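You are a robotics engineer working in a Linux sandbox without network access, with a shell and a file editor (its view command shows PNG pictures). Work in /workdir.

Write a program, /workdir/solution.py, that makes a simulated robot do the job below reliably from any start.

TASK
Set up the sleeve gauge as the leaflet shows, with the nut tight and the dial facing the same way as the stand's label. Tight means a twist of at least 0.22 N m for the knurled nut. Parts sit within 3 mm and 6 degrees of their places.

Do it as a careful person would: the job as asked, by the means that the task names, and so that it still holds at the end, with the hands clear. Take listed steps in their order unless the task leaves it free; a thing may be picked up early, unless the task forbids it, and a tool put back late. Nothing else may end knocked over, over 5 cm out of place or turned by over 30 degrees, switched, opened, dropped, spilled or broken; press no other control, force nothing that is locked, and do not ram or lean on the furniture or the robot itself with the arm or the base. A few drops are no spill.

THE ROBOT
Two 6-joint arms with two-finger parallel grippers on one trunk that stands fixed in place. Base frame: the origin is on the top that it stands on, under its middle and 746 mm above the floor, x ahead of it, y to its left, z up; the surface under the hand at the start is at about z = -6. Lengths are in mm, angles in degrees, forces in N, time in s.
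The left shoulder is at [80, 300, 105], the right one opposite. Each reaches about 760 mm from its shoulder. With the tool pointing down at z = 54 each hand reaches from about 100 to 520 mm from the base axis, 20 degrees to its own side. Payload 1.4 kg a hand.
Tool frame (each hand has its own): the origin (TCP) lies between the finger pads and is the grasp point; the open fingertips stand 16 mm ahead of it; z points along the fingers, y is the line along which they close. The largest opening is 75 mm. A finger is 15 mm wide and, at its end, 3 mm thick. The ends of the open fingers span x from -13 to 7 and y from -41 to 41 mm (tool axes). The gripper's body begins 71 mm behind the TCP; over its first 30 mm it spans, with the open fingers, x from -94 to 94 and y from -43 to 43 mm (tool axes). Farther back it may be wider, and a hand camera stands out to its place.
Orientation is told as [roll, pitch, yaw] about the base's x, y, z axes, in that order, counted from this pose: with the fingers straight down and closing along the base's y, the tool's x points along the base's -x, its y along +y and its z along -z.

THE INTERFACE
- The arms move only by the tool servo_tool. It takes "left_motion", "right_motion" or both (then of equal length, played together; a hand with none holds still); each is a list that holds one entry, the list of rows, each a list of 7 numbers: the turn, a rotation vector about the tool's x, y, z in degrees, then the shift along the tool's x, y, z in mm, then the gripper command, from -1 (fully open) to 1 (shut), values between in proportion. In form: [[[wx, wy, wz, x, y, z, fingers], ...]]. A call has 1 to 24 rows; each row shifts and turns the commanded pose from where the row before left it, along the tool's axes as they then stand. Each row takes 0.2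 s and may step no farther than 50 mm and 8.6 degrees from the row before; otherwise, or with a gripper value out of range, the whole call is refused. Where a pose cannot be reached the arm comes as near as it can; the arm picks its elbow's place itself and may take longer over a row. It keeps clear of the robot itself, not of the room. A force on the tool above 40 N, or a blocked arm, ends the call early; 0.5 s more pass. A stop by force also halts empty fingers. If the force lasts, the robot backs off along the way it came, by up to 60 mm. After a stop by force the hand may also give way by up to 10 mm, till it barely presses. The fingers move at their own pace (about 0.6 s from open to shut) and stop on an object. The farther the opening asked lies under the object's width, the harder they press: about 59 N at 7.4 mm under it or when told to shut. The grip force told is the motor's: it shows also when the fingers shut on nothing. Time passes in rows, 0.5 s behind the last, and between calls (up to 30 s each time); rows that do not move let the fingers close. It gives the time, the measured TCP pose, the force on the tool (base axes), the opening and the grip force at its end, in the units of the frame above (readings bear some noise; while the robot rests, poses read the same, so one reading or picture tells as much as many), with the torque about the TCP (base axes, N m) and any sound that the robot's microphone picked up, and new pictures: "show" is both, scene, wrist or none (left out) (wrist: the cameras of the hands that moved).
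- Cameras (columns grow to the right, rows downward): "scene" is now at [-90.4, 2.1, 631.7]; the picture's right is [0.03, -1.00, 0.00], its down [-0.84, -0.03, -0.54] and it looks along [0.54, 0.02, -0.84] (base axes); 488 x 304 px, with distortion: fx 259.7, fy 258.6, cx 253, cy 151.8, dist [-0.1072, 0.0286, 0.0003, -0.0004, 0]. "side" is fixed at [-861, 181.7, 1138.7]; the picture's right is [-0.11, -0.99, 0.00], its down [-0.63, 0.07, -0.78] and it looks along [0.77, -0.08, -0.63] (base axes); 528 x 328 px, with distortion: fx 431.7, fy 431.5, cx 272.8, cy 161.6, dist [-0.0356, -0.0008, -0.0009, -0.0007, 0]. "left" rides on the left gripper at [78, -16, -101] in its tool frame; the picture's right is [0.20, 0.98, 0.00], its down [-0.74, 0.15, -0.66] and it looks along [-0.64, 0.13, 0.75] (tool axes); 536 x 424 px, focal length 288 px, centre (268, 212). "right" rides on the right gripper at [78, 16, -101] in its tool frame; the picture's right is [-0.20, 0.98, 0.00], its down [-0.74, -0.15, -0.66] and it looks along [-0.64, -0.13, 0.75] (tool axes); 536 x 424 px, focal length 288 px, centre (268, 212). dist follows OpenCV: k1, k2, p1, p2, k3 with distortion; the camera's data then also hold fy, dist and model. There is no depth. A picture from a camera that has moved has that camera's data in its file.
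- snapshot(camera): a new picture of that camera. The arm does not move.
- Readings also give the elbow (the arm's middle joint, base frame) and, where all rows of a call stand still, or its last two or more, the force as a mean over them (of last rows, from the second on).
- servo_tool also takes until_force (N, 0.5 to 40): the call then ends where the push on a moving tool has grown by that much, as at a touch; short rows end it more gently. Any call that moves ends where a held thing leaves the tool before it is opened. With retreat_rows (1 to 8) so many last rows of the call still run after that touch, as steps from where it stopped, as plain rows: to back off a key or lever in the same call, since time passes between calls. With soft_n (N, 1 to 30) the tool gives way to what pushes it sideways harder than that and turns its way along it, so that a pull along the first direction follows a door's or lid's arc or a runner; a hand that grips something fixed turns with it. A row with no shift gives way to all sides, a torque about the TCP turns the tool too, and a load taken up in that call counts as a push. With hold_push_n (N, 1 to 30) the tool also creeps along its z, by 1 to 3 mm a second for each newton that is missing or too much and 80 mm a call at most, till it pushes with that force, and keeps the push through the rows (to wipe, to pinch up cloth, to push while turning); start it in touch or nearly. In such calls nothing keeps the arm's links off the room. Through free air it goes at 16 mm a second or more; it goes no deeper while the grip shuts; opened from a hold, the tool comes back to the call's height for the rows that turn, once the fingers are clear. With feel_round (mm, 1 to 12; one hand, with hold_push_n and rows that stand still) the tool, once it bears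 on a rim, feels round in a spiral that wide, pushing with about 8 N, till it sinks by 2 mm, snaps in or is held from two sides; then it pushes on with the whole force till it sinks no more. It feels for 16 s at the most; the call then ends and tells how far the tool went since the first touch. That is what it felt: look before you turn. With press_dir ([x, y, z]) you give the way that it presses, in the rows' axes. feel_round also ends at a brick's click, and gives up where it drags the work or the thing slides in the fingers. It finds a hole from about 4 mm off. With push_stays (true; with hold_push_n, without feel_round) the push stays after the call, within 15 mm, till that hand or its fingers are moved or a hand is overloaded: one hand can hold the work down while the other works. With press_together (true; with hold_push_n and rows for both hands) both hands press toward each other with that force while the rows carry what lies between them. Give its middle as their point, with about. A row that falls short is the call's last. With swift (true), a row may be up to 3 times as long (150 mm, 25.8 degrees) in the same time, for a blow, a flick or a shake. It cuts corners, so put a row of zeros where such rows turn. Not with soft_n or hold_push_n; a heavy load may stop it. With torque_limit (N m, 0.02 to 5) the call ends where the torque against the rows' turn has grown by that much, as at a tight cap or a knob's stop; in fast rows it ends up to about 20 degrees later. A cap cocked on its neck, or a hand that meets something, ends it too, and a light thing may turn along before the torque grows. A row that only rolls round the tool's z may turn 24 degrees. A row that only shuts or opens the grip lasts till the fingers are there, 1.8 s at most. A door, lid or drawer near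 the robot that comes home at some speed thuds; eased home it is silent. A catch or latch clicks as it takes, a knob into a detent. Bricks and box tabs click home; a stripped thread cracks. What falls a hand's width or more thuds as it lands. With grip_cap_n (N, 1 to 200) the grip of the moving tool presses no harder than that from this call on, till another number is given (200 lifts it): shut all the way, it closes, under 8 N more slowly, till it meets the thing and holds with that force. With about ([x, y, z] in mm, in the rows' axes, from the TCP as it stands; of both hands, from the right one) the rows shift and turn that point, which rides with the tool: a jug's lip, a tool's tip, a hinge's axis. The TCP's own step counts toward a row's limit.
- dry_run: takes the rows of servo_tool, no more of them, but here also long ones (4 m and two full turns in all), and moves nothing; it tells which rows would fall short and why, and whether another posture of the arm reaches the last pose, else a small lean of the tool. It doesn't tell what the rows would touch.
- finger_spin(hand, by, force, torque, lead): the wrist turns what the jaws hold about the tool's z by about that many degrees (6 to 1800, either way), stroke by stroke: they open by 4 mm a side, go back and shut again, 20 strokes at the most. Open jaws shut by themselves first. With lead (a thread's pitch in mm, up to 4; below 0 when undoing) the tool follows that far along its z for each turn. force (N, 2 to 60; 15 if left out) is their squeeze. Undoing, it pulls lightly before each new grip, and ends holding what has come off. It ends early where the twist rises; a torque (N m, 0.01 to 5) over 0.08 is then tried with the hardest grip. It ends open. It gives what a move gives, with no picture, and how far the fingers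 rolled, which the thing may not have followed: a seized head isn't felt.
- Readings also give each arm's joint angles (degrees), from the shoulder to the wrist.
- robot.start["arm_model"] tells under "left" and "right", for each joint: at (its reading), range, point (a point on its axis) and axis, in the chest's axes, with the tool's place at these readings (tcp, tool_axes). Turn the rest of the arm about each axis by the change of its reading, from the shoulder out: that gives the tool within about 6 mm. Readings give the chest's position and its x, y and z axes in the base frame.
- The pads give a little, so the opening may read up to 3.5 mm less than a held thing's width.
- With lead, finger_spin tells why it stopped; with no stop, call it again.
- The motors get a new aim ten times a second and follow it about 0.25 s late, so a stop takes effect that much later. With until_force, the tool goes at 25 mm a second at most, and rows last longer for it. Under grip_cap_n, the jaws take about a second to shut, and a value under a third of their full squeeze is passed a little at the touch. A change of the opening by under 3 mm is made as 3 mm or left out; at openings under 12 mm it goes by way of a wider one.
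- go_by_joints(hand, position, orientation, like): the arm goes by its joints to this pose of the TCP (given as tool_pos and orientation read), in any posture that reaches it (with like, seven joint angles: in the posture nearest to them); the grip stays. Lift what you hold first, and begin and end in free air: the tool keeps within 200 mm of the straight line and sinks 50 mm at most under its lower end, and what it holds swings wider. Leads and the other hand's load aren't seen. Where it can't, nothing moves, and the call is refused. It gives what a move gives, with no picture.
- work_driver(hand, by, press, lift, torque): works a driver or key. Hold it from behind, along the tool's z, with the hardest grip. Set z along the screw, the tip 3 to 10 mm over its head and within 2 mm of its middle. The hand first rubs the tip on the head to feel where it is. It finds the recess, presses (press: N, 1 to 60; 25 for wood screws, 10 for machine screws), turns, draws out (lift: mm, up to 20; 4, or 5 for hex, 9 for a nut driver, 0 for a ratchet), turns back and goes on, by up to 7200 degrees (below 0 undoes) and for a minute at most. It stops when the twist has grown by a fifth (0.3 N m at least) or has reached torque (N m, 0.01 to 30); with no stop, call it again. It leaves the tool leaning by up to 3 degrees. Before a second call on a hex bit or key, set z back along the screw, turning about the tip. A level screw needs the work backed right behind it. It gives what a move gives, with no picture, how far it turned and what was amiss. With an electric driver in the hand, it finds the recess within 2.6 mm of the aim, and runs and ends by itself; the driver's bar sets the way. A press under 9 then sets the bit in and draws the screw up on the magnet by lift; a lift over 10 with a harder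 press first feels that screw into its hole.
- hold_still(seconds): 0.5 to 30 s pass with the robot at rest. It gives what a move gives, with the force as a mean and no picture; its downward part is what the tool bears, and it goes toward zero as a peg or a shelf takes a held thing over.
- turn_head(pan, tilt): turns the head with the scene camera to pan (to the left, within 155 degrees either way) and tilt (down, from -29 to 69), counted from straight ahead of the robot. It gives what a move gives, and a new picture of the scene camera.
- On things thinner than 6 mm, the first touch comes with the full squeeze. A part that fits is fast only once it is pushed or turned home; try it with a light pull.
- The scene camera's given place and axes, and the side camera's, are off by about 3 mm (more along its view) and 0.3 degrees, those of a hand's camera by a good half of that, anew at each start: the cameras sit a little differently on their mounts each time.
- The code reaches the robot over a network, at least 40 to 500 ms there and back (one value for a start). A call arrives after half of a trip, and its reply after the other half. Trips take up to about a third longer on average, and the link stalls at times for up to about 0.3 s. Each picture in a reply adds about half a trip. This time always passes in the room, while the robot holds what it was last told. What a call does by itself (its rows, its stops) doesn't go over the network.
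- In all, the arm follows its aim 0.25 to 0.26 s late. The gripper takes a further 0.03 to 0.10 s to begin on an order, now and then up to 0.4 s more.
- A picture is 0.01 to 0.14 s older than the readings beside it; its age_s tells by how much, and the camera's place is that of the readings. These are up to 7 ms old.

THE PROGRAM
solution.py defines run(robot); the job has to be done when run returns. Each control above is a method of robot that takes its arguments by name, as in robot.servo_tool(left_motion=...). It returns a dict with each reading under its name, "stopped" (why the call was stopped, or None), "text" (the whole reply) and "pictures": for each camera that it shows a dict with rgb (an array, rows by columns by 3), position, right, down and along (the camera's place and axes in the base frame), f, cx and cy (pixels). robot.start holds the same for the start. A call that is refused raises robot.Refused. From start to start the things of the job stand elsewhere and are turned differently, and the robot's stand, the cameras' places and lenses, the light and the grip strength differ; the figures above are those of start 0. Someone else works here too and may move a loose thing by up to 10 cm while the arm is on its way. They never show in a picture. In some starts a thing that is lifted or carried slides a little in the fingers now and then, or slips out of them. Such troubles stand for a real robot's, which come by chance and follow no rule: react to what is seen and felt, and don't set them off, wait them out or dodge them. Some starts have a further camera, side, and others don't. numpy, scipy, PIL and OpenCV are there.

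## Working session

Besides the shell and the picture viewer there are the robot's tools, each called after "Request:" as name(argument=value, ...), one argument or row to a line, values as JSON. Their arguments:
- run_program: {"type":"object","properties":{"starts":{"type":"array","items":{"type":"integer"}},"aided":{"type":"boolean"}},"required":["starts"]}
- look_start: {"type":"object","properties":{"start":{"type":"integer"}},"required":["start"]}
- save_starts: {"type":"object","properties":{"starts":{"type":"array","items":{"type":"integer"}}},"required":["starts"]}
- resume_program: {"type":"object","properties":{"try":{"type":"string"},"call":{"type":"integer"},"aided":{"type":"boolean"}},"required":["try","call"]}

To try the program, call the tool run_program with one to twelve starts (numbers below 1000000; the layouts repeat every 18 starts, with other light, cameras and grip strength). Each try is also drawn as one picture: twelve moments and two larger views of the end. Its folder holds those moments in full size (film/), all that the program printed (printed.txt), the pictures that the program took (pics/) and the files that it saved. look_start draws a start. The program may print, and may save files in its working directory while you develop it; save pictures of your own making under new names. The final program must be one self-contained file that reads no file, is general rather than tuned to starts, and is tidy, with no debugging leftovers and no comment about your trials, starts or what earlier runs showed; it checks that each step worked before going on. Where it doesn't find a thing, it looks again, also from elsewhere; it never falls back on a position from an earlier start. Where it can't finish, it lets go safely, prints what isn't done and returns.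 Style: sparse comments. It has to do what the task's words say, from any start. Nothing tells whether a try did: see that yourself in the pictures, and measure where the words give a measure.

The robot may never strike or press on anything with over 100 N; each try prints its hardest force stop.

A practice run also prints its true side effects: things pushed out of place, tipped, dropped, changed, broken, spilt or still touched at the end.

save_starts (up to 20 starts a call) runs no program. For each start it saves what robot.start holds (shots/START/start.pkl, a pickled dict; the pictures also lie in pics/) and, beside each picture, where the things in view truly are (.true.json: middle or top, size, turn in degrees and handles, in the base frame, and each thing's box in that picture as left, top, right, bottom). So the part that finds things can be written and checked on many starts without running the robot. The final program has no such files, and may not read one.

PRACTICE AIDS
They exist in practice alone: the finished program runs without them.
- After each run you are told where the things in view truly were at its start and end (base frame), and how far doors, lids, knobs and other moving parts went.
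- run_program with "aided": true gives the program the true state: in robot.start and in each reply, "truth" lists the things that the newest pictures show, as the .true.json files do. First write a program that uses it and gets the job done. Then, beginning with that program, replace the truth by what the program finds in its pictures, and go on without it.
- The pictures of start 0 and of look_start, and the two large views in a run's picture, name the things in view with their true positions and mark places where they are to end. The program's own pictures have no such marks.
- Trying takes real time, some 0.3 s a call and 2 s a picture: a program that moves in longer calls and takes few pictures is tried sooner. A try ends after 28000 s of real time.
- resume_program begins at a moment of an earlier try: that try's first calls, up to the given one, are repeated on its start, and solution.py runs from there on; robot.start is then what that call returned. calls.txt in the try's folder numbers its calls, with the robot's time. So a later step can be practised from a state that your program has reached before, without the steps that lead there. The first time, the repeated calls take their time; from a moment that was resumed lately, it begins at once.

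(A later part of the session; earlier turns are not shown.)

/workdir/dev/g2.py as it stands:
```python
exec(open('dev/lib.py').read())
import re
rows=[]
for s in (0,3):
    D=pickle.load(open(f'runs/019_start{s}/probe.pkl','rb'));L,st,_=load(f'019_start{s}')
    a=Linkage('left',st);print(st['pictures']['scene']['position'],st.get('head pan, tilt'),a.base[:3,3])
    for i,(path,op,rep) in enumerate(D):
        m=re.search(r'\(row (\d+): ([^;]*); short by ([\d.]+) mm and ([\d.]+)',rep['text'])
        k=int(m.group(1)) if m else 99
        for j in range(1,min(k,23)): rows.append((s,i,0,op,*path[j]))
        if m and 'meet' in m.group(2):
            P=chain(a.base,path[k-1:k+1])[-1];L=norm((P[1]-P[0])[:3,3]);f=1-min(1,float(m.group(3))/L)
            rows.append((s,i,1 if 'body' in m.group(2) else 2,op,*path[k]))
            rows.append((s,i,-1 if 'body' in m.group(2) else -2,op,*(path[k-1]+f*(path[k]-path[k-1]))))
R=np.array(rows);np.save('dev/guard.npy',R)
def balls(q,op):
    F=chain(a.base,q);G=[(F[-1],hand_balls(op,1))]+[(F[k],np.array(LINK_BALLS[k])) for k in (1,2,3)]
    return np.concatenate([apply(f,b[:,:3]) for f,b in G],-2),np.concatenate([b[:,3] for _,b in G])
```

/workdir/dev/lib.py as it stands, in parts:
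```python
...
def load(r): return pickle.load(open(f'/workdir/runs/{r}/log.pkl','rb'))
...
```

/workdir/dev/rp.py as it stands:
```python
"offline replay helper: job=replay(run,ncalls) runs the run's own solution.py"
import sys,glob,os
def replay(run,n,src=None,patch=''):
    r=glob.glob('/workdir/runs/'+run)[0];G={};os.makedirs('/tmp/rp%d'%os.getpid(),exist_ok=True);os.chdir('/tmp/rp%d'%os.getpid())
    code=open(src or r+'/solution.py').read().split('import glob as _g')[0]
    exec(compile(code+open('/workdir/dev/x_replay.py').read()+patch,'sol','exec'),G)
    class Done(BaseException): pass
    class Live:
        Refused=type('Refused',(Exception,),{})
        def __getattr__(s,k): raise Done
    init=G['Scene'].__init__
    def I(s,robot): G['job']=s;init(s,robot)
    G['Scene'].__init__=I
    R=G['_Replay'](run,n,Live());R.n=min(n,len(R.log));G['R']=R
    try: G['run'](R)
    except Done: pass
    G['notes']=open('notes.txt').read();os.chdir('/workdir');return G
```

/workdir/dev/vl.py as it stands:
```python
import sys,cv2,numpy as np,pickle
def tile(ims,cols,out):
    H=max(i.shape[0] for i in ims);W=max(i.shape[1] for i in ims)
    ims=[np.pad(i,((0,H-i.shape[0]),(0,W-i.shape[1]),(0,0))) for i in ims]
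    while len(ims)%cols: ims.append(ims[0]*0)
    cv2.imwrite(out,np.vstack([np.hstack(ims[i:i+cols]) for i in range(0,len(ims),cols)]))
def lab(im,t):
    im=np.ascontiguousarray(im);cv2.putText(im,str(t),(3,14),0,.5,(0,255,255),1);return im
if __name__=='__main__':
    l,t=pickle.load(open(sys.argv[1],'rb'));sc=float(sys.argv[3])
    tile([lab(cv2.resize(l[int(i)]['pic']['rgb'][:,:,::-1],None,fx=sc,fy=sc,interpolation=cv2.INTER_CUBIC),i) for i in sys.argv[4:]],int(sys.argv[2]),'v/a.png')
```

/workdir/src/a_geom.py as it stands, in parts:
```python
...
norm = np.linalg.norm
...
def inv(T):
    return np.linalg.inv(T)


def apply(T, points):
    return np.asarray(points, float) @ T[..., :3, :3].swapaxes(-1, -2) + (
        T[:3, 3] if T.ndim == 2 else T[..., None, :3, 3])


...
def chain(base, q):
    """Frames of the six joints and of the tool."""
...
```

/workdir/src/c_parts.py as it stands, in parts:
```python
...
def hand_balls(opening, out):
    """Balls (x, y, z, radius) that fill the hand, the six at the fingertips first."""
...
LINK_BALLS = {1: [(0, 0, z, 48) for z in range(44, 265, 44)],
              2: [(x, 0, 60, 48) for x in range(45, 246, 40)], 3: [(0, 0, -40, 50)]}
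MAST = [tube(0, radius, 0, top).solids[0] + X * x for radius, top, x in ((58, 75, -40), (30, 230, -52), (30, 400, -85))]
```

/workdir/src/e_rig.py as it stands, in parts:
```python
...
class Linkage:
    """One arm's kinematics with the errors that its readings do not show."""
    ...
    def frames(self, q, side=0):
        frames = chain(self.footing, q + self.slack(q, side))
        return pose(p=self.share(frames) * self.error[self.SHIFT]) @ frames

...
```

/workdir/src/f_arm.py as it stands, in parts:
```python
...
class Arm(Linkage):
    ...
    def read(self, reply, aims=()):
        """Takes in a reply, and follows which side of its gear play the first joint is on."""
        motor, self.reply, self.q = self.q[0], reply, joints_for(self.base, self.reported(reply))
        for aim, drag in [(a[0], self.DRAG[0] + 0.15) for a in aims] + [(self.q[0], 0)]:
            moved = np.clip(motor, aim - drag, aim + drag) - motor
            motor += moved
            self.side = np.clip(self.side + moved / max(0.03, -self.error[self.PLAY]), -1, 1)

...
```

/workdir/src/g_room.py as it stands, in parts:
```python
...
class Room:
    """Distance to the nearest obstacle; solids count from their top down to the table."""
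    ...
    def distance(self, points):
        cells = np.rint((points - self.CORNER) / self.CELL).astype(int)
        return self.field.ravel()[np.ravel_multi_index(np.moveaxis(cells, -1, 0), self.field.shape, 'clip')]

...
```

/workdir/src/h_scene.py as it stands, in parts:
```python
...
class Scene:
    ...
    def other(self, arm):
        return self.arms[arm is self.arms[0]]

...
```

```bash
cd /workdir && python - <<'E'
import pickle,numpy as np
np.set_printoptions(precision=1,suppress=True,linewidth=200)
for r,lo,hi,h in (('021_start14',554,573,'right'),('021_start4',535,557,'right'),('021_start8',708,726,'left'),('021_start3',584,600,'right')):
    L,_,_=pickle.load(open(f'/workdir/runs/{r}/log.pkl','rb'))
    o=[]
    for i in range(lo,hi):
        n,k,c=L[i]
        if n=='dry_run': continue
        t=[t for t in c.get('truth',[]) if 'nut' in t['name']]
        o.append(f"{c[h+'_orientation'][2]:.0f}/{c[h+'_gripper_width']:.0f}/{c[h+'_moment'][2]}/{t[0]['yaw'] if t else None}")
    print(' '.join(o))
E
```

```text
58/35/0.01/-89.0 38/35/0.04/-109.0 20/35/0.28/-125.0 3/34/0.89/-133.0 3/34/0.82/-133.0 3/34/0.15/-133.0 3/52/0.05/-133.0 118/52/-0.03/-133.0 118/52/0.01/-133.0 118/52/0.03/-133.0 118/52/-0.02/-133.0 118/35/0.03/-133.0 100/35/0.18/-134.0 83/35/0.69/-134.0 82/35/0.6/-134.0 83/35/0.16/-134.0 83/52/0.01/-134.0 82/52/0.01/-134.0 82/52/0.0/-134.0
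85/34/0.04/-76.0 67/34/0.47/-94.0 67/34/0.32/-94.0 49/35/0.68/-101.0 49/35/0.58/-101.0 50/35/0.09/-101.0 50/52/0.01/-101.0 145/52/0.04/-101.0 146/52/-0.03/-101.0 145/52/0.03/-101.0 145/52/-0.03/-101.0 145/52/-0.01/-101.0 146/52/-0.07/-101.0 145/52/0.01/-101.0 145/35/0.07/-101.0 126/35/0.16/-101.0 110/35/0.66/-102.0 110/35/0.57/-102.0 110/35/0.12/-102.0 110/52/0.03/-102.0 110/52/0.01/-102.0 110/52/0.04/-102.0
-107/34/0.01/144.0 -126/34/0.1/125.0 -126/34/0.06/125.0 -126/52/0.0/125.0 -50/52/-0.02/125.0 27/52/-0.03/125.0 28/52/0.03/125.0 28/52/0.02/125.0 28/52/0.0/125.0 28/52/0.01/125.0 27/35/0.04/125.0 11/34/0.46/119.0 11/34/0.46/119.0 -9/35/0.08/114.0 -29/28/0.0/114.0 -29/28/0.02/114.0 -29/28/0.0/114.0 -29/28/0.02/114.0
61/34/0.13/17.0 46/34/0.82/3.0 45/34/0.72/2.0 46/34/0.1/2.0 45/52/0.02/2.0 141/52/0.0/2.0 141/52/-0.04/2.0 141/52/-0.03/2.0 141/52/-0.01/2.0 141/34/-0.02/2.0 126/35/0.68/1.0 125/35/0.57/1.0 126/35/0.19/1.0 126/52/0.08/1.0 125/52/0.02/1.0 125/52/0.0/1.0
```

```bash
cd /workdir && dev/n 021_start13 | grep -v -E "stand " | sed -n '/== gauge/,$p' | head -60 | cut -c1-130; python - <<'E'
import pickle,numpy as np
L,s,_=pickle.load(open(f'/workdir/runs/021_start13/log.pkl','rb'))
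for t in s['truth']: print(t['name'],t.get('centre'),t.get('yaw'))
E
```

```text
[237/44] == gauge arm
[243/46] plan gauge arm right grasp 61 site 1 cost 6.1 pick 1.1 put 0.5
[246/46] BARRED [92 -28 46 -23 -8 -66.] 24 : the arm would meet the robot's body; short by 7.
[246/46] plan gauge arm left grasp 40 site 1 cost 6.2 pick 1.3 put 0.4
[248/46] BARRED [-95 39 -23 -26 -9 -52.] 23 : the arm would meet the robot's body; short by 18
[248/46] plan gauge arm left grasp 38 site 1 cost 6.9 pick 1.5 put 0.9
[250/46] BARRED [-91 31 -13 -35 -20 -55.] 22 : the arm would meet the robot's body; short by 4.
[250/46] plan gauge arm right grasp 60 site 1 cost 6.9 pick 1.7 put 0.7
[251/46] BARRED [87 -24 45 -23 -3 -61.] 24 : the arm would meet the robot's body; short by 6.
[251/46] plan gauge arm right grasp 63 site 1 cost 7.1 pick 1.6 put 1.0
[252/46] BARRED [106 -32 49 -22 -21 -79.] 24 : the arm would meet the robot's body; short by 6.
[253/46] BARRED [106 -32 49 -22 -21 -79.] 24 : the arm would meet the robot's body; short by 7.
[254/46] BARRED [106 -32 49 -22 -21 -79.] 24 : the arm would meet the robot's body; short by 7.
[255/46] BARRED [106 -32 49 -22 -21 -79.] 24 : the arm would meet the robot's body; short by 7.
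[256/46] BARRED [106 -32 49 -22 -21 -79.] 24 : the arm would meet the robot's body; short by 8.
[256/46] plan gauge arm left grasp 37 site 1 cost 8.1 pick 2.4 put 1.2
[258/46] BARRED [-89 29 -7 -40 -26 -55.] 22 : the arm would meet the robot's body; short by 4.
[258/46] plan gauge arm right grasp 59 site 1 cost 8.1 pick 1.9 put 1.7
[259/46] BARRED [82 -21 44 -22 2 -56.] 24 : the arm would meet the robot's body; short by 4.
[259/46] plan gauge arm right grasp 61 site 1 cost 8.6 pick 3.5 put 0.5
[260/46] BARRED [92 -28 46 -23 -8 -66.] 24 : the arm would meet the robot's body; short by 7.
[261/46] BARRED [92 -28 46 -23 -8 -66.] 24 : the arm would meet the robot's body; short by 7.
[261/46] SETBACK there is no clear way for the right arm
[268/48] plan gauge arm left grasp 36 site 1 cost 8.8 pick 2.7 put 1.6
[273/48] BARRED [-86 26 -2 -46 -31 -56.] 22 : the arm would meet the robot's body; short by 3.
[273/48] plan gauge arm right grasp 65 site 1 cost 9.5 pick 3.2 put 1.8
[274/48] BARRED [120 -31 50 -19 -34 -94.] 24 : the arm would meet the robot's body; short by 7.
[274/48] plan gauge arm left grasp 35 site 1 cost 10.0 pick 3.3 put 2.1
[276/48] BARRED [-84 24 3 -51 -37 -56.] 22 : the arm would meet the robot's body; short by 4.
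[276/48] plan gauge arm right grasp 131 site 1 cost 10.2 pick 2.6 put 0.7
[278/48] BARRED [97 -29 56 -36 -20 -69.] 23 : the arm would meet the robot's body; short by 11
[278/48] plan gauge arm right grasp 128 site 1 cost 10.3 pick 2.6 put 0.7
[280/48] BARRED [81 -17 53 -39 -2 -54.] 24 : the arm would meet the robot's body; short by 12
[280/48] plan gauge arm right grasp 65 site 1 cost 10.9 pick 4.6 put 1.8
[281/48] BARRED [120 -31 50 -19 -34 -94.] 24 : the arm would meet the robot's body; short by 6.
[281/48] plan gauge arm right grasp 133 site 1 cost 11.4 pick 2.9 put 1.5
[283/48] BARRED [110 -31 56 -32 -33 -82.] 23 : the arm would meet the robot's body; short by 5.
[283/48] plan gauge arm left grasp 41 site 1 cost 12.0 pick 6.9 put 0.6
[285/48] BARRED [-97 43 -30 -21 -4 -51.] 23 : the arm would meet the robot's body; short by 20
[289/49] sight gauge arm 0.79 n224 [0.1 -0.3 0.1 1.5 0.4 0.6] 
[290/49] SHORT ["left hand out of reach, approached as far as the arm can: row 2 (row 2: the arm would meet the robot's body; shor
[290/49] SETBACK the left arm fell short
[290/49] REGAIN [0 0 0 0 0 0.]
[291/49] SETBACK there is no clear way for the left arm
[291/49] SETBACK there is no clear way for the left arm
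[291/49] SETBACK there is no clear way for the left arm
[291/49] SETBACK there is no clear way for the left arm
[291/49] SETBACK there is no clear way for the left arm
[291/49] Traceback (most recent call last):
 File "solution.py", line 1762, in run
 try: (globals().get('trial') or _main)(_Rec(robot))
 File "solution.py", line 1730, in run
 job.install(part)
 File "solution.py", line 1722, in install
 raise Setback(f'the {part.name} could not be fitted')
<run_path>.Setback: the gauge arm could not be fitted

[291/49] cpu 44
vee block [290.0, 181.0, 10.0] -156.0
test sleeve [246.0, 312.0, 24.0] -109.0
brass spacer [371.0, 36.0, 23.0] 19.0
gauge arm [34.0, -144.0, 1.0] -149.0
thick washer [402.0, -257.0, 20.0] -52.0
dial gauge [181.0, -50.0, 17.0] 64.0
knurled nut [421.0, -19.0, 4.0] -22.0
dial holder [377.0, -225.0, 10.0] -52.0
sleeve rest [246.0, 312.0, 6.0] -109.0
leaflet [610.0, 7.0, 128.0] -97.0
```

View /workdir/runs/021_start13/film.png

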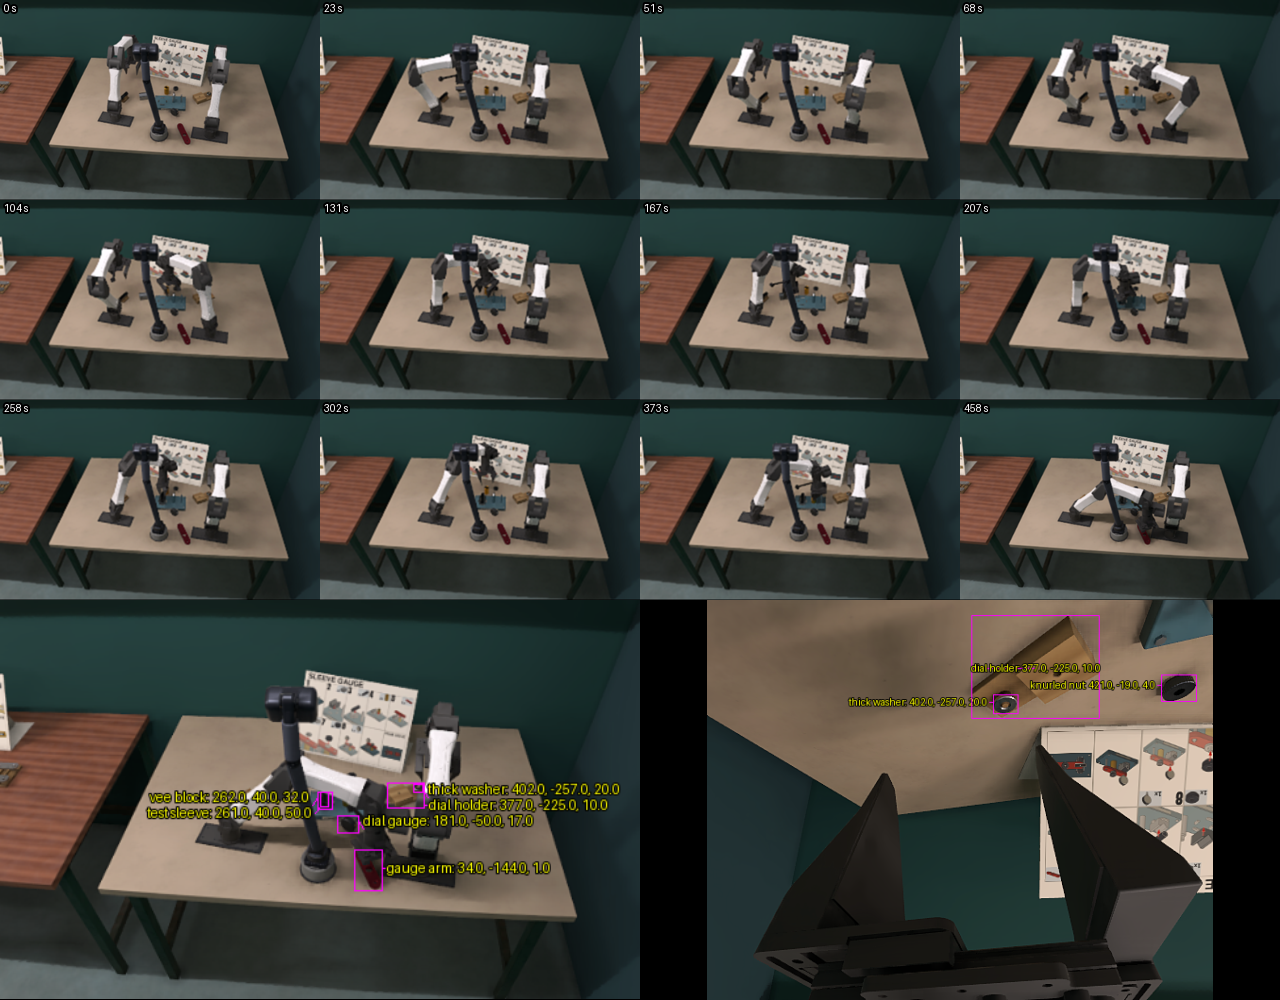

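```bash
cd /workdir && cat dev/g7.py dev/lib.py; head -c 900 dev/g8.py; echo; cat dev/x_replay.py; python - <<'E'
import pickle,numpy as np
L,s,_=pickle.load(open(f'/workdir/runs/021_start13/log.pkl','rb'))
for i in (245,247,249): print(L[i][2]['text'][:700],'\n')
print(L[289][2]['text'][-500:]); print(L[290][2]['text'][-300:])
E
```

```text
exec(open('dev/lib.py').read())
import re
nh=52;np.set_printoptions(precision=0)
def seg(c,a,b):
    d=b-a;t=(((c-a)*d).sum(-1)/(d*d).sum(-1)).clip(0,1);return norm(c-a-t[...,None]*d,axis=-1)
mast=Room(MAST)
for r in sorted(glob.glob('runs/'+sys.argv[1]+'_start*')):
    L,st,_=load(r[5:]);A={h:Linkage(h,st) for h in ('left','right')}
    def balls(a,q,op):
        F=chain(a.base,q);G=[(F[-1],hand_balls(op,a.out))]+[(F[k],np.array(LINK_BALLS[k])) for k in (1,2,3)]
        return np.concatenate([apply(f,b[:,:3]) for f,b in G],-2),np.concatenate([b[:,3] for _,b in G])
    n=0
    for i,(name,k,rep) in enumerate(L):
        if 'short by' in rep['text'] and n<3:
            n+=1;h='left' if 'left_motion' in k else 'right';a=A[h];o=A['left' if h=='right' else 'right']
            q=joints_for(a.base,a.reported(rep));c,rad=balls(a,q,rep[h+'_gripper_width']);co,ro=balls(o,joints_for(o.base,o.reported(rep)),75);F=chain(a.base,q)
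            ds=dict(mast=mast.distance(c)-rad+99*(mast.distance(c)>77),base=(seg(c,a.base[:3,3]*[1,1,0],a.base[:3,3])-rad-52)[:nh],upper=(seg(c,F[1][:3,3],F[2][:3,3])-rad-48)[:nh],obase=seg(c,o.base[:3,3]*[1,1,0],o.base[:3,3])-rad-52,other=(norm(c[:,None]-co,axis=2)-ro).min(1)-rad)
            print(r[5:],i,h,q,F[-1][:3,3],{k:(int(d.min()),int(d.argmin())) for k,d in ds.items() if d.min()<50},re.search(r'\(row.*?\)',rep['text']).group(0)[:90],rep['stopped'])
import sys,pickle,glob,time,os
sys.path[:0]=['/workdir/dev']
for _f in sorted(glob.glob('/workdir/src/*.py')): exec(compile(open(_f).read(),_f,'exec'))
from vl import tile,lab
np.set_printoptions(precision=2,suppress=True,linewidth=170)
def campose(p): return pose(np.array([p['right'],p['down'],p['along']]).T,p['position'])
def load(r): return pickle.load(open(f'/workdir/runs/{r}/log.pkl','rb'))
def gn(res,p,n=6,c=3):
    p=np.array(p,float)
    for it in range(n):
        r=res(p)
        if it<3: J=np.array([(res(p+1e-3*e)-r)*1e3 for e in np.eye(len(p))]).T
        w=1/np.sqrt(1+(r/c)**2) if it>1 else np.ones(len(r))
        p=p-np.linalg.solve(J.T@(J*w[:,None]),J.T@(w*r))
    r=res(p);return p,(c*c*(np.sqrt(1+(r/c)**2)-1)).sum()
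exec(open('dev/g2.py').read())
nh=52;np.set_printoptions(precision=0)
def seg(c,a,b):
    d=b-a;t=(((c-a)*d).sum(-1)/(d*d).sum(-1)).clip(0,1);return norm(c-a-t[...,None]*d,axis=-1)
R=R[R[:,2]>=0];o=Linkage('right',st)
Fo=chain(o.base,PARK);G=[(Fo[-1],hand_balls(75,-1))]+[(Fo[k],np.array(LINK_BALLS[k])) for k in (1,2,3)]
co,ro=np.concatenate([apply(f,b[:,:3]) for f,b in G],-2),np.concatenate([b[:,3] for _,b in G])
Room.FAR=140
feet=Room(MAST+[apply(b@up(-105),s) for b in (a.base,o.base) for s in (tube(0,52,0,145)+box(0,0,84,204,0,8)).solids]);oth=Room([],(co,ro))
F=chain(a.base,R[:,4:])
for name,extra in (('plain',[]),('wide',[(x,y,z,15) for x,z in ((-8,-55),(-40,-55),(-75,-60)) for y in (-55,55)]),('box',[(x,y,z,15) for x,z in ((-8,-55),(-40,-20),(-75,-40)) for y in (-50,50)])):
  for fixedop in (0,1):
    C=np.zeros((len(R),65,3))
    for op in (30,75): C[R[:,3]==op],rad=balls(R[R[:,3]=
import glob as _g
class _Replay:
    def __init__(s,run,n,live=None):
        r=_g.glob('/workdir/runs/'+run)[0];s.log,s.start,_=pickle.load(open(r+'/log.pkl','rb'));s.n=n;s.i=0;s.live=live
        s.Refused=live.Refused if live else type('Refused',(Exception,),{})
        s.P=iter([f for f in sorted(_g.glob(r+'/pics/*.png'),key=lambda f:int(f.split('/')[-1].split('_')[0])) if '/000_' not in f])
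    def __getattr__(s,name):
        def f(**k):
            if s.i>=s.n: return getattr(s.live,name)(**k)
            n,kk,rep=s.log[s.i];s.i+=1
            assert n==name and set(k)==set(kk),('replay differs',s.i)
            for p in (rep.get('pictures') or {}).values(): p['rgb']=cv2.imread(next(s.P))[:,:,::-1]
            return rep
        return f
right hand would fall short: row 24 (row 24: the arm would meet the robot's body; short by 7.0 mm and 1.0 degrees; no clear posture reaches the last pose from here; it does with the tool turned by [-13.0, -7.0, -2.0] degrees about the base axes) 

left hand would fall short: row 23, 24 (row 23: the arm would meet the robot's body; short by 18.0 mm and 0.0 degrees; no clear posture reaches the last pose from here) 

left hand would fall short: row 22, 23, 24 (row 22: the arm would meet the robot's body; short by 4.0 mm and 0.0 degrees; no clear posture reaches the last pose from here) 

ot's body; short by 6.0 mm and 0.0 degrees)
right_tool_pos: [221.3, -301.7, 226.1]
right_orientation: [-0.3, -23.8, 0.2]
right_force: [1.4, -0.1, -1.3]
right_moment: [-0.05, -0.01, -0.02]
right_gripper_width: 75.0
right_gripper_force: 0.0
right_joint angles: [-0.4, -29.9, 0.0, 102.7, 83.4, 90.0, -0.6]
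right_elbow: [-51.9, -299.0, 334.0]
left joints allow a turn about the tool's z of: [60.0, -10.0]
chest position: [-0.0, -0.0, 105.1]
chest axes: [[1.0, 0.0, 0.0], [0.0, 1.0, 0.0], [0.0, 0.0, 1.0]]
0, 0.0, -1.8]
right_moment: [-0.02, -0.04, -0.01]
right_gripper_width: 75.0
right_gripper_force: 0.1
right_joint angles: [-0.4, -29.9, 0.0, 102.7, 83.4, 90.0, -0.6]
right_elbow: [-51.9, -299.0, 334.0]
chest position: [-0.0, -0.0, 105.1]
chest axes: [[1.0, 0.0, 0.0], [0.0, 1.0, 0.0], [0.0, 0.0, 1.0]]
```

```bash
cd /workdir && cat > dev/g9.py <<'E'
import sys;sys.path.insert(0,'dev')
from rp import *
G=replay('021_start13',291);globals().update(G)
np.set_printoptions(precision=0)
def seg(c,a,b):
    d=b-a;t=(((c-a)*d).sum(-1)/(d*d).sum(-1)).clip(0,1);return norm(c-a-t[...,None]*d,axis=-1)
Room.FAR=140
mast=Room(MAST);nh=52
pickle.dump([(a.error,a.barred) for a in job.arms]+[[t.T for t in job.things]],open('dev/s13.pkl','wb'))
for a in job.arms:
    o=job.other(a);print(a.hand,a.error[:9].round(1))
    for q in np.unique(a.barred.round(),axis=0):
        out=[]
        for F in (chain(a.base,q),a.frames(q)):
            g=[(F[-1],hand_balls(75,a.out))]+[(F[k],np.array(LINK_BALLS[k])) for k in (1,2,3)]
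            c,rad=np.concatenate([apply(f,b[:,:3]) for f,b in g],-2),np.concatenate([b[:,3] for _,b in g])
            ds=dict(mast=mast.distance(c)-rad,base=(seg(c,a.base[:3,3]*[1,1,0],a.base[:3,3])-rad-52)[:nh],upper=(seg(c,F[1][:3,3],F[2][:3,3])-rad-48)[:nh],obase=seg(c,o.base[:3,3]*[1,1,0],o.base[:3,3])-rad-52)
            out+=[F[-1][:3,3],' '.join(f'{k}{int(d.min())}@{int(d.argmin())}' for k,d in ds.items() if d.min()<70)]
        print(q,*out)
E
OMP_NUM_THREADS=1 python dev/g9.py | sed 's/  */ /g;s/\.//g'
```

```text
gauge arm: there is no clear way for the right arm
gauge arm: the left arm fell short
gauge arm: there is no clear way for the left arm
gauge arm: there is no clear way for the left arm
gauge arm: there is no clear way for the left arm
gauge arm: there is no clear way for the left arm
gauge arm: there is no clear way for the left arm
Traceback (most recent call last):
 File "sol", line 1762, in run
 File "sol", line 1730, in run
 File "sol", line 1722, in install
Setback: the gauge arm could not be fitted

left [ 0 1 -1 2 -2 -2 6 3 0]
[-97 43 -34 -16 -4 -51] [ 27 -153 75] mast29@60 obase33@17 [ 33 -142 67] mast33@60 obase36@17
[-97 43 -30 -21 -4 -51] [ 26 -158 58] mast30@60 obase26@17 [ 33 -147 49] mast33@59 obase30@20
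[-95 39 -23 -26 -9 -52] [ 29 -153 56] mast43@60 obase29@17 [ 35 -141 48] mast41@31 obase32@21
[-91 31 -13 -35 -20 -55] [ 29 -154 73] mast56@28 obase37@17 [ 34 -143 65] mast47@28 obase41@17
[-89 29 -7 -40 -26 -55] [ 27 -148 64] mast45@31 obase40@17 [ 33 -137 57] mast39@31 obase46@17
[-86 26 -2 -46 -31 -56] [ 37 -152 70] mast53@31 obase42@17 [ 42 -141 62] mast49@31 obase47@17
[-85 37 -25 -19 -13 71] [ 21 -150 97] mast68@9 obase38@33 [ 25 -138 91] mast59@6 obase43@33
[-84 24 3 -51 -37 -56] [ 36 -148 70] mast50@31 obase48@17 [ 41 -138 62] mast46@31 obase53@17
[-84 26 -3 -36 -13 109] [ 29 -155 84] mast59@12 obase49@28 [ 33 -144 77] mast50@12 obase56@31
[-78 36 -14 -32 -30 34] [ 46 -137 74] mast46@49 obase36@37 [ 51 -127 69] mast48@49 obase41@37
[-74 49 -29 -14 -38 62] [ 51 -150 73] obase39@32 [ 56 -142 71] obase48@31
[-73 36 -6 -32 -39 95] [ 52 -149 73] obase54@28 [ 57 -140 70] mast68@9 obase63@28
right [ 1 0 -1 -1 -1 4 -9 3 -3]
[ 81 -17 53 -39 -2 -54] [ 56 -134 20] mast42@18 base52@34 upper37@34 [ 54 -126 20] mast32@18 base61@34 upper45@34
[ 82 -21 44 -22 2 -56] [ 38 -150 73] mast61@12 base42@31 upper26@31 [ 35 -142 72] mast52@12 base51@31 upper33@31
[ 87 -24 45 -23 -3 -61] [ 38 -149 72] mast58@12 base41@31 upper25@31 [ 34 -141 73] mast50@12 base50@31 upper32@31
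[ 92 -28 46 -23 -8 -66] [ 38 -150 75] mast61@12 base37@34 upper22@31 [ 33 -141 76] mast53@12 base46@34 upper29@31
[ 97 -29 56 -36 -20 -69] [ 59 -139 34] mast47@15 base36@34 upper20@34 [ 53 -130 38] mast38@15 base45@34 upper27@34
[106 -32 49 -22 -21 -79] [ 39 -155 70] mast64@12 base26@34 upper11@34 [ 31 -147 73] mast56@13 base36@34 upper18@34
[110 -31 56 -32 -33 -82] [ 58 -137 46] mast47@15 base31@34 upper16@34 [ 50 -128 50] mast37@15 base41@34 upper22@34
[120 -31 50 -19 -34 -94] [ 40 -152 72] mast64@12 base23@34 upper9@34 [ 30 -144 75] mast55@13 base34@34 upper15@34
```

```bash
cd /workdir && cat dev/g2.py dev/x_probe.py; cat > dev/g10.py <<'E'
exec(open('dev/lib.py').read())
np.set_printoptions(precision=0)
L,st,_=load('021_start13');D=pickle.load(open('dev/s13.pkl','rb'))
def bx(c,lo,hi): return norm(np.maximum(np.maximum(np.array(lo)-c,c-hi),0),axis=-1)
for h,(e,b) in zip(('left','right'),D):
    a=Linkage(h,st)
    for q in np.unique(b.round(1),axis=0):
        F=chain(a.base,q);B=hand_balls(75,a.out);c=apply(F[-1],B[:,:3]);r=B[:,3]
        d=bx(c,[18,-402,0],[102,-198,60])-r
        print(F[-1][:3,3],int(d.min()),d.argmin(),c[d.argmin()],end=' | ')
E
OMP_NUM_THREADS=1 python dev/g10.py | sed 's/  */ /g;s/\.//g'
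```

```text
exec(open('dev/lib.py').read())
import re
rows=[]
for s in (0,3):
    D=pickle.load(open(f'runs/019_start{s}/probe.pkl','rb'));L,st,_=load(f'019_start{s}')
    a=Linkage('left',st);print(st['pictures']['scene']['position'],st.get('head pan, tilt'),a.base[:3,3])
    for i,(path,op,rep) in enumerate(D):
        m=re.search(r'\(row (\d+): ([^;]*); short by ([\d.]+) mm and ([\d.]+)',rep['text'])
        k=int(m.group(1)) if m else 99
        for j in range(1,min(k,23)): rows.append((s,i,0,op,*path[j]))
        if m and 'meet' in m.group(2):
            P=chain(a.base,path[k-1:k+1])[-1];L=norm((P[1]-P[0])[:3,3]);f=1-min(1,float(m.group(3))/L)
            rows.append((s,i,1 if 'body' in m.group(2) else 2,op,*path[k]))
            rows.append((s,i,-1 if 'body' in m.group(2) else -2,op,*(path[k-1]+f*(path[k]-path[k-1]))))
R=np.array(rows);np.save('dev/guard.npy',R)
def balls(q,op):
    F=chain(a.base,q);G=[(F[-1],hand_balls(op,1))]+[(F[k],np.array(LINK_BALLS[k])) for k in (1,2,3)]
    return np.concatenate([apply(f,b[:,:3]) for f,b in G],-2),np.concatenate([b[:,3] for _,b in G])
def trial(robot):
    s=Job(robot)
    for arm in s.arms: arm.follow([np.r_[arm.q[0], PARK[1:]], PARK])
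    s.fixed=Room(s.feet.solids);arm=s.arms[0];room=s.room(arm);rng=np.random.default_rng(int(robot.start['left_tool_pos'][0]*10))
    n=40000
    az,tilt,roll=rng.uniform((0,0,0),(360,55,360),(n,3)).T
    T=spin(Z,az)@spin(Y,tilt)@spin(Z,roll)@pose(DOWN);T[:,:3,3]=rng.uniform((-40,-380,15),(330,450,130),(n,3))
    q=arm.joints(T);q=q[arm.room(q)>3]
    c,r=arm.balls(q,75);d=(room.distance(c)-r).min(1);q=q[d<30][:700];out=[]
    for k,g in enumerate(q):
        mid=g-np.eye(6)[1]*18 if k%2 else np.r_[g[0]*.6,(g[1:4]+PARK[1:4])/2,g[4:]]
        path=np.vstack([np.linspace(PARK,mid,9),np.linspace(mid,g,15)[1:]]);P=chain(arm.base,path)[-1];op=[75.,75.,30.][k%3]
        rows=[[*map(float,turn_of(D)),*map(float,D[:3,3]),1-op/37.5] for D in inv(P[:-1])@P[1:]]
        rep=robot.r.dry_run(left_motion=[rows]);out.append((path,op,rep))
    pickle.dump(out,open('probe.pkl','wb'))
[ 27 -154 53] -2 8 [ 34 -197 56] | [ 30 -153 76] 8 1 [ 47 -189 64] | [ 29 -154 56] -1 8 [ 36 -196 60] | [ 31 -152 70] 6 1 [ 44 -190 59] | [ 33 -152 70] 6 1 [ 45 -190 60] | [ 32 -151 69] 6 1 [ 44 -190 60] | [ 21 -150 98] 31 4 [ 11 -190 91] | [ 33 -150 68] 6 1 [ 44 -190 61] | [ 26 -153 82] 12 4 [ 42 -190 72] | [ 44 -138 75] 34 5 [ 24 -172 86] | [ 54 -152 72] 6 24 [ 63 -194 69] | [ 54 -149 73] 7 3 [ 56 -190 64] | [ 57 -138 19] 1 31 [ 80 -183 64] | [ 38 -150 73] 8 3 [ 49 -188 58] | [ 38 -151 72] 8 3 [ 51 -188 57] | [ 38 -152 72] 8 3 [ 52 -188 56] | [ 58 -139 35] 3 28 [ 69 -184 60] | [ 39 -153 71] 7 22 [ 53 -190 68] | [ 59 -139 45] 2 28 [ 66 -187 67] | [ 40 -153 71] 7 22 [ 55 -190 67] | 
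```

```bash
cd /workdir && cat > dev/g11.py <<'E'
exec(open('dev/g2.py').read())
np.set_printoptions(precision=0)
def bx(c,lo,hi): return norm(np.maximum(np.maximum(np.array(lo)-c,c-hi),0),axis=-1)
def seg(c,a,b):
    d=b-a;t=(((c-a)*d).sum(-1)/(d*d).sum(-1)).clip(0,1);return norm(c-a-t[...,None]*d,axis=-1)
C=np.zeros((len(R),65,3))
for op in (30,75): C[R[:,3]==op],rad=balls(R[R[:,3]==op,4:],op)
F=chain(a.base,R[:,4:]);Room.FAR=140
nh=52
D=dict(own=(bx(C,[18,198,0],[102,402,62])-rad)[:,:nh],oth=bx(C,[18,-402,0],[102,-198,62])-rad,
 cyl=(seg(C,a.base[:3,3]*[1,1,0],a.base[:3,3])-rad-52)[:,:nh],
 foot=Room(MAST[:1]).distance(C)-rad,mast=Room(MAST[1:]).distance(C)-rad,
 upper=(seg(C,F[1][:,None,:3,3],F[2][:,None,:3,3])-rad-48)[:,:nh])
M=np.array([d.min(1) for d in D.values()]).T;K=list(D)
edge=R[:,2]==-1;free=R[:,2]==0
print('free min',dict(zip(K,M[free].min(0).round())))
for j,k in enumerate(K):
    s=edge&(M.argmin(1)==j)
    print(k,s.sum(),np.percentile(M[s,j],[0,10,50,90,100]) if s.any() else '')
for j,k in enumerate(K):
  for i in np.flatnonzero(edge&(M.min(1)>12)&(M.argmin(1)==j))[:14]:
    b=D[k][i].argmin();p=C[i,b] if k!='upper' else apply(inv(F[1][i]),C[i,b]);print(k,int(M[i,j]),b,int(rad[b]),p,end=' | ')
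  print()
E
OMP_NUM_THREADS=1 python dev/g11.py | sed 's/  */ /g;s/\.//g;s/npfloat64//g'
```

```text
[-904 21 6317] [17, 573] [ 60 300 1051]
[-393 -2718 5838] None [ 601 2999 105 ]
free min {'own': (-140), 'oth': (-80), 'cyl': (-80), 'foot': (-110), 'mast': (-390), 'upper': (-270)}
own 36 [-15 -7 0 19 30]
oth 9 [-7 -3 -1 11 12]
cyl 0 
foot 33 [ 2 9 20 36 44]
mast 135 [-41 -11 7 23 36]
upper 239 [-28 -21 -5 15 36]
own 28 9 6 [ 76 165 73] | own 15 6 3 [ 57 416 74] | own 26 1 1 [ -6 184 60] | own 12 3 1 [ 57 184 51] | own 30 25 6 [ 85 162 60] | own 19 6 3 [ 95 423 72] | own 17 3 1 [ 77 179 34] | 
oth 12 25 6 [ 118 -206 71] | 

foot 16 27 6 [29 34 85] | foot 17 21 17 [ 13 -50 106] | foot 19 12 10 [ 39 -37 66] | foot 13 0 1 [27 27 73] | foot 33 0 1 [50 17 62] | foot 20 25 6 [40 27 74] | foot 37 30 10 [ 42 -59 91] | foot 36 25 6 [61 4 81] | foot 15 3 1 [32 17 71] | foot 20 4 1 [40 16 57] | foot 20 21 17 [ 21 47 106] | foot 24 0 1 [ 2 -55 100] | foot 16 22 3 [37 -9 80] | foot 14 25 6 [29 30 81] | 
mast 16 21 17 [-57 62 164] | mast 31 3 1 [ 8 18 123] | mast 23 64 50 [ 29 63 236] | mast 22 48 50 [ 47 19 224] | mast 14 37 17 [ 10 8 178] | mast 15 48 50 [ 31 49 244] | mast 19 48 50 [ 31 57 230] | mast 32 48 50 [ 14 89 243] | mast 16 46 26 [-16 18 293] | mast 14 44 26 [ 8 -13 256] | mast 19 48 50 [ 29 58 235] | mast 13 61 48 [ 2 -23 319] | mast 17 3 1 [ -3 7 163] | mast 14 46 26 [ -0 47 185] | 
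upper 15 16 14 [ 73 11 -24] | upper 14 49 29 [67 63 97] | upper 17 17 14 [ 78 -13 -7] | upper 26 49 29 [103 -9 123] | upper 17 49 29 [ 92 -21 88] | upper 14 15 14 [ 76 4 -10] | upper 13 34 17 [ 74 -27 -3] | upper 12 46 26 [ 79 19 -31] | upper 17 46 26 [ 88 17 -20] | upper 16 41 26 [ 85 -20 -24] | upper 14 28 10 [ 71 -2 -13] | upper 12 46 26 [ 82 -22 -17] | upper 15 17 14 [ 72 5 -28] | upper 20 12 10 [ 75 -25 -7] | 
```

```bash
cd /workdir && cat >> dev/g11.py <<'E'
C75,_=balls(R[:,4:],75)
d75=np.minimum((bx(C75,[18,198,0],[102,402,62])-rad)[:,:nh].min(1),(bx(C75,[18,-402,0],[102,-198,62])-rad)[:,:nh].min(1))
d=M[:,:2].min(1)
for op in (30,75):
    s=edge&(R[:,3]==op)&(d75<M[:,2:].min(1))
    print('##',op,np.sort(d[s]),np.sort(d75[s]))
E
OMP_NUM_THREADS=1 python dev/g11.py | sed 's/  */ /g;s/\.//g;s/npfloat64//g' | grep '##'
```

```text
## 30 [-8 -5 -1 1 5 5 6 10 11 12 12 15 18 20 24 26 28 30 30] [-8 -5 -2 -2 -2 1 1 1 1 2 4 4 4 8 8 9 10 12 13]
## 75 [-15 -10 -8 -7 -6 -4 -4 -2 -2 -2 -2 -2 -2 -2 -2 -2 -1 -1 -1 -1 1 2 2 4 4 5 8 10 13] [-15 -10 -8 -7 -6 -4 -4 -2 -2 -2 -2 -2 -2 -2 -2 -2 -1 -1 -1 -1 1 2 2 4 4 5 8 10 13]
```

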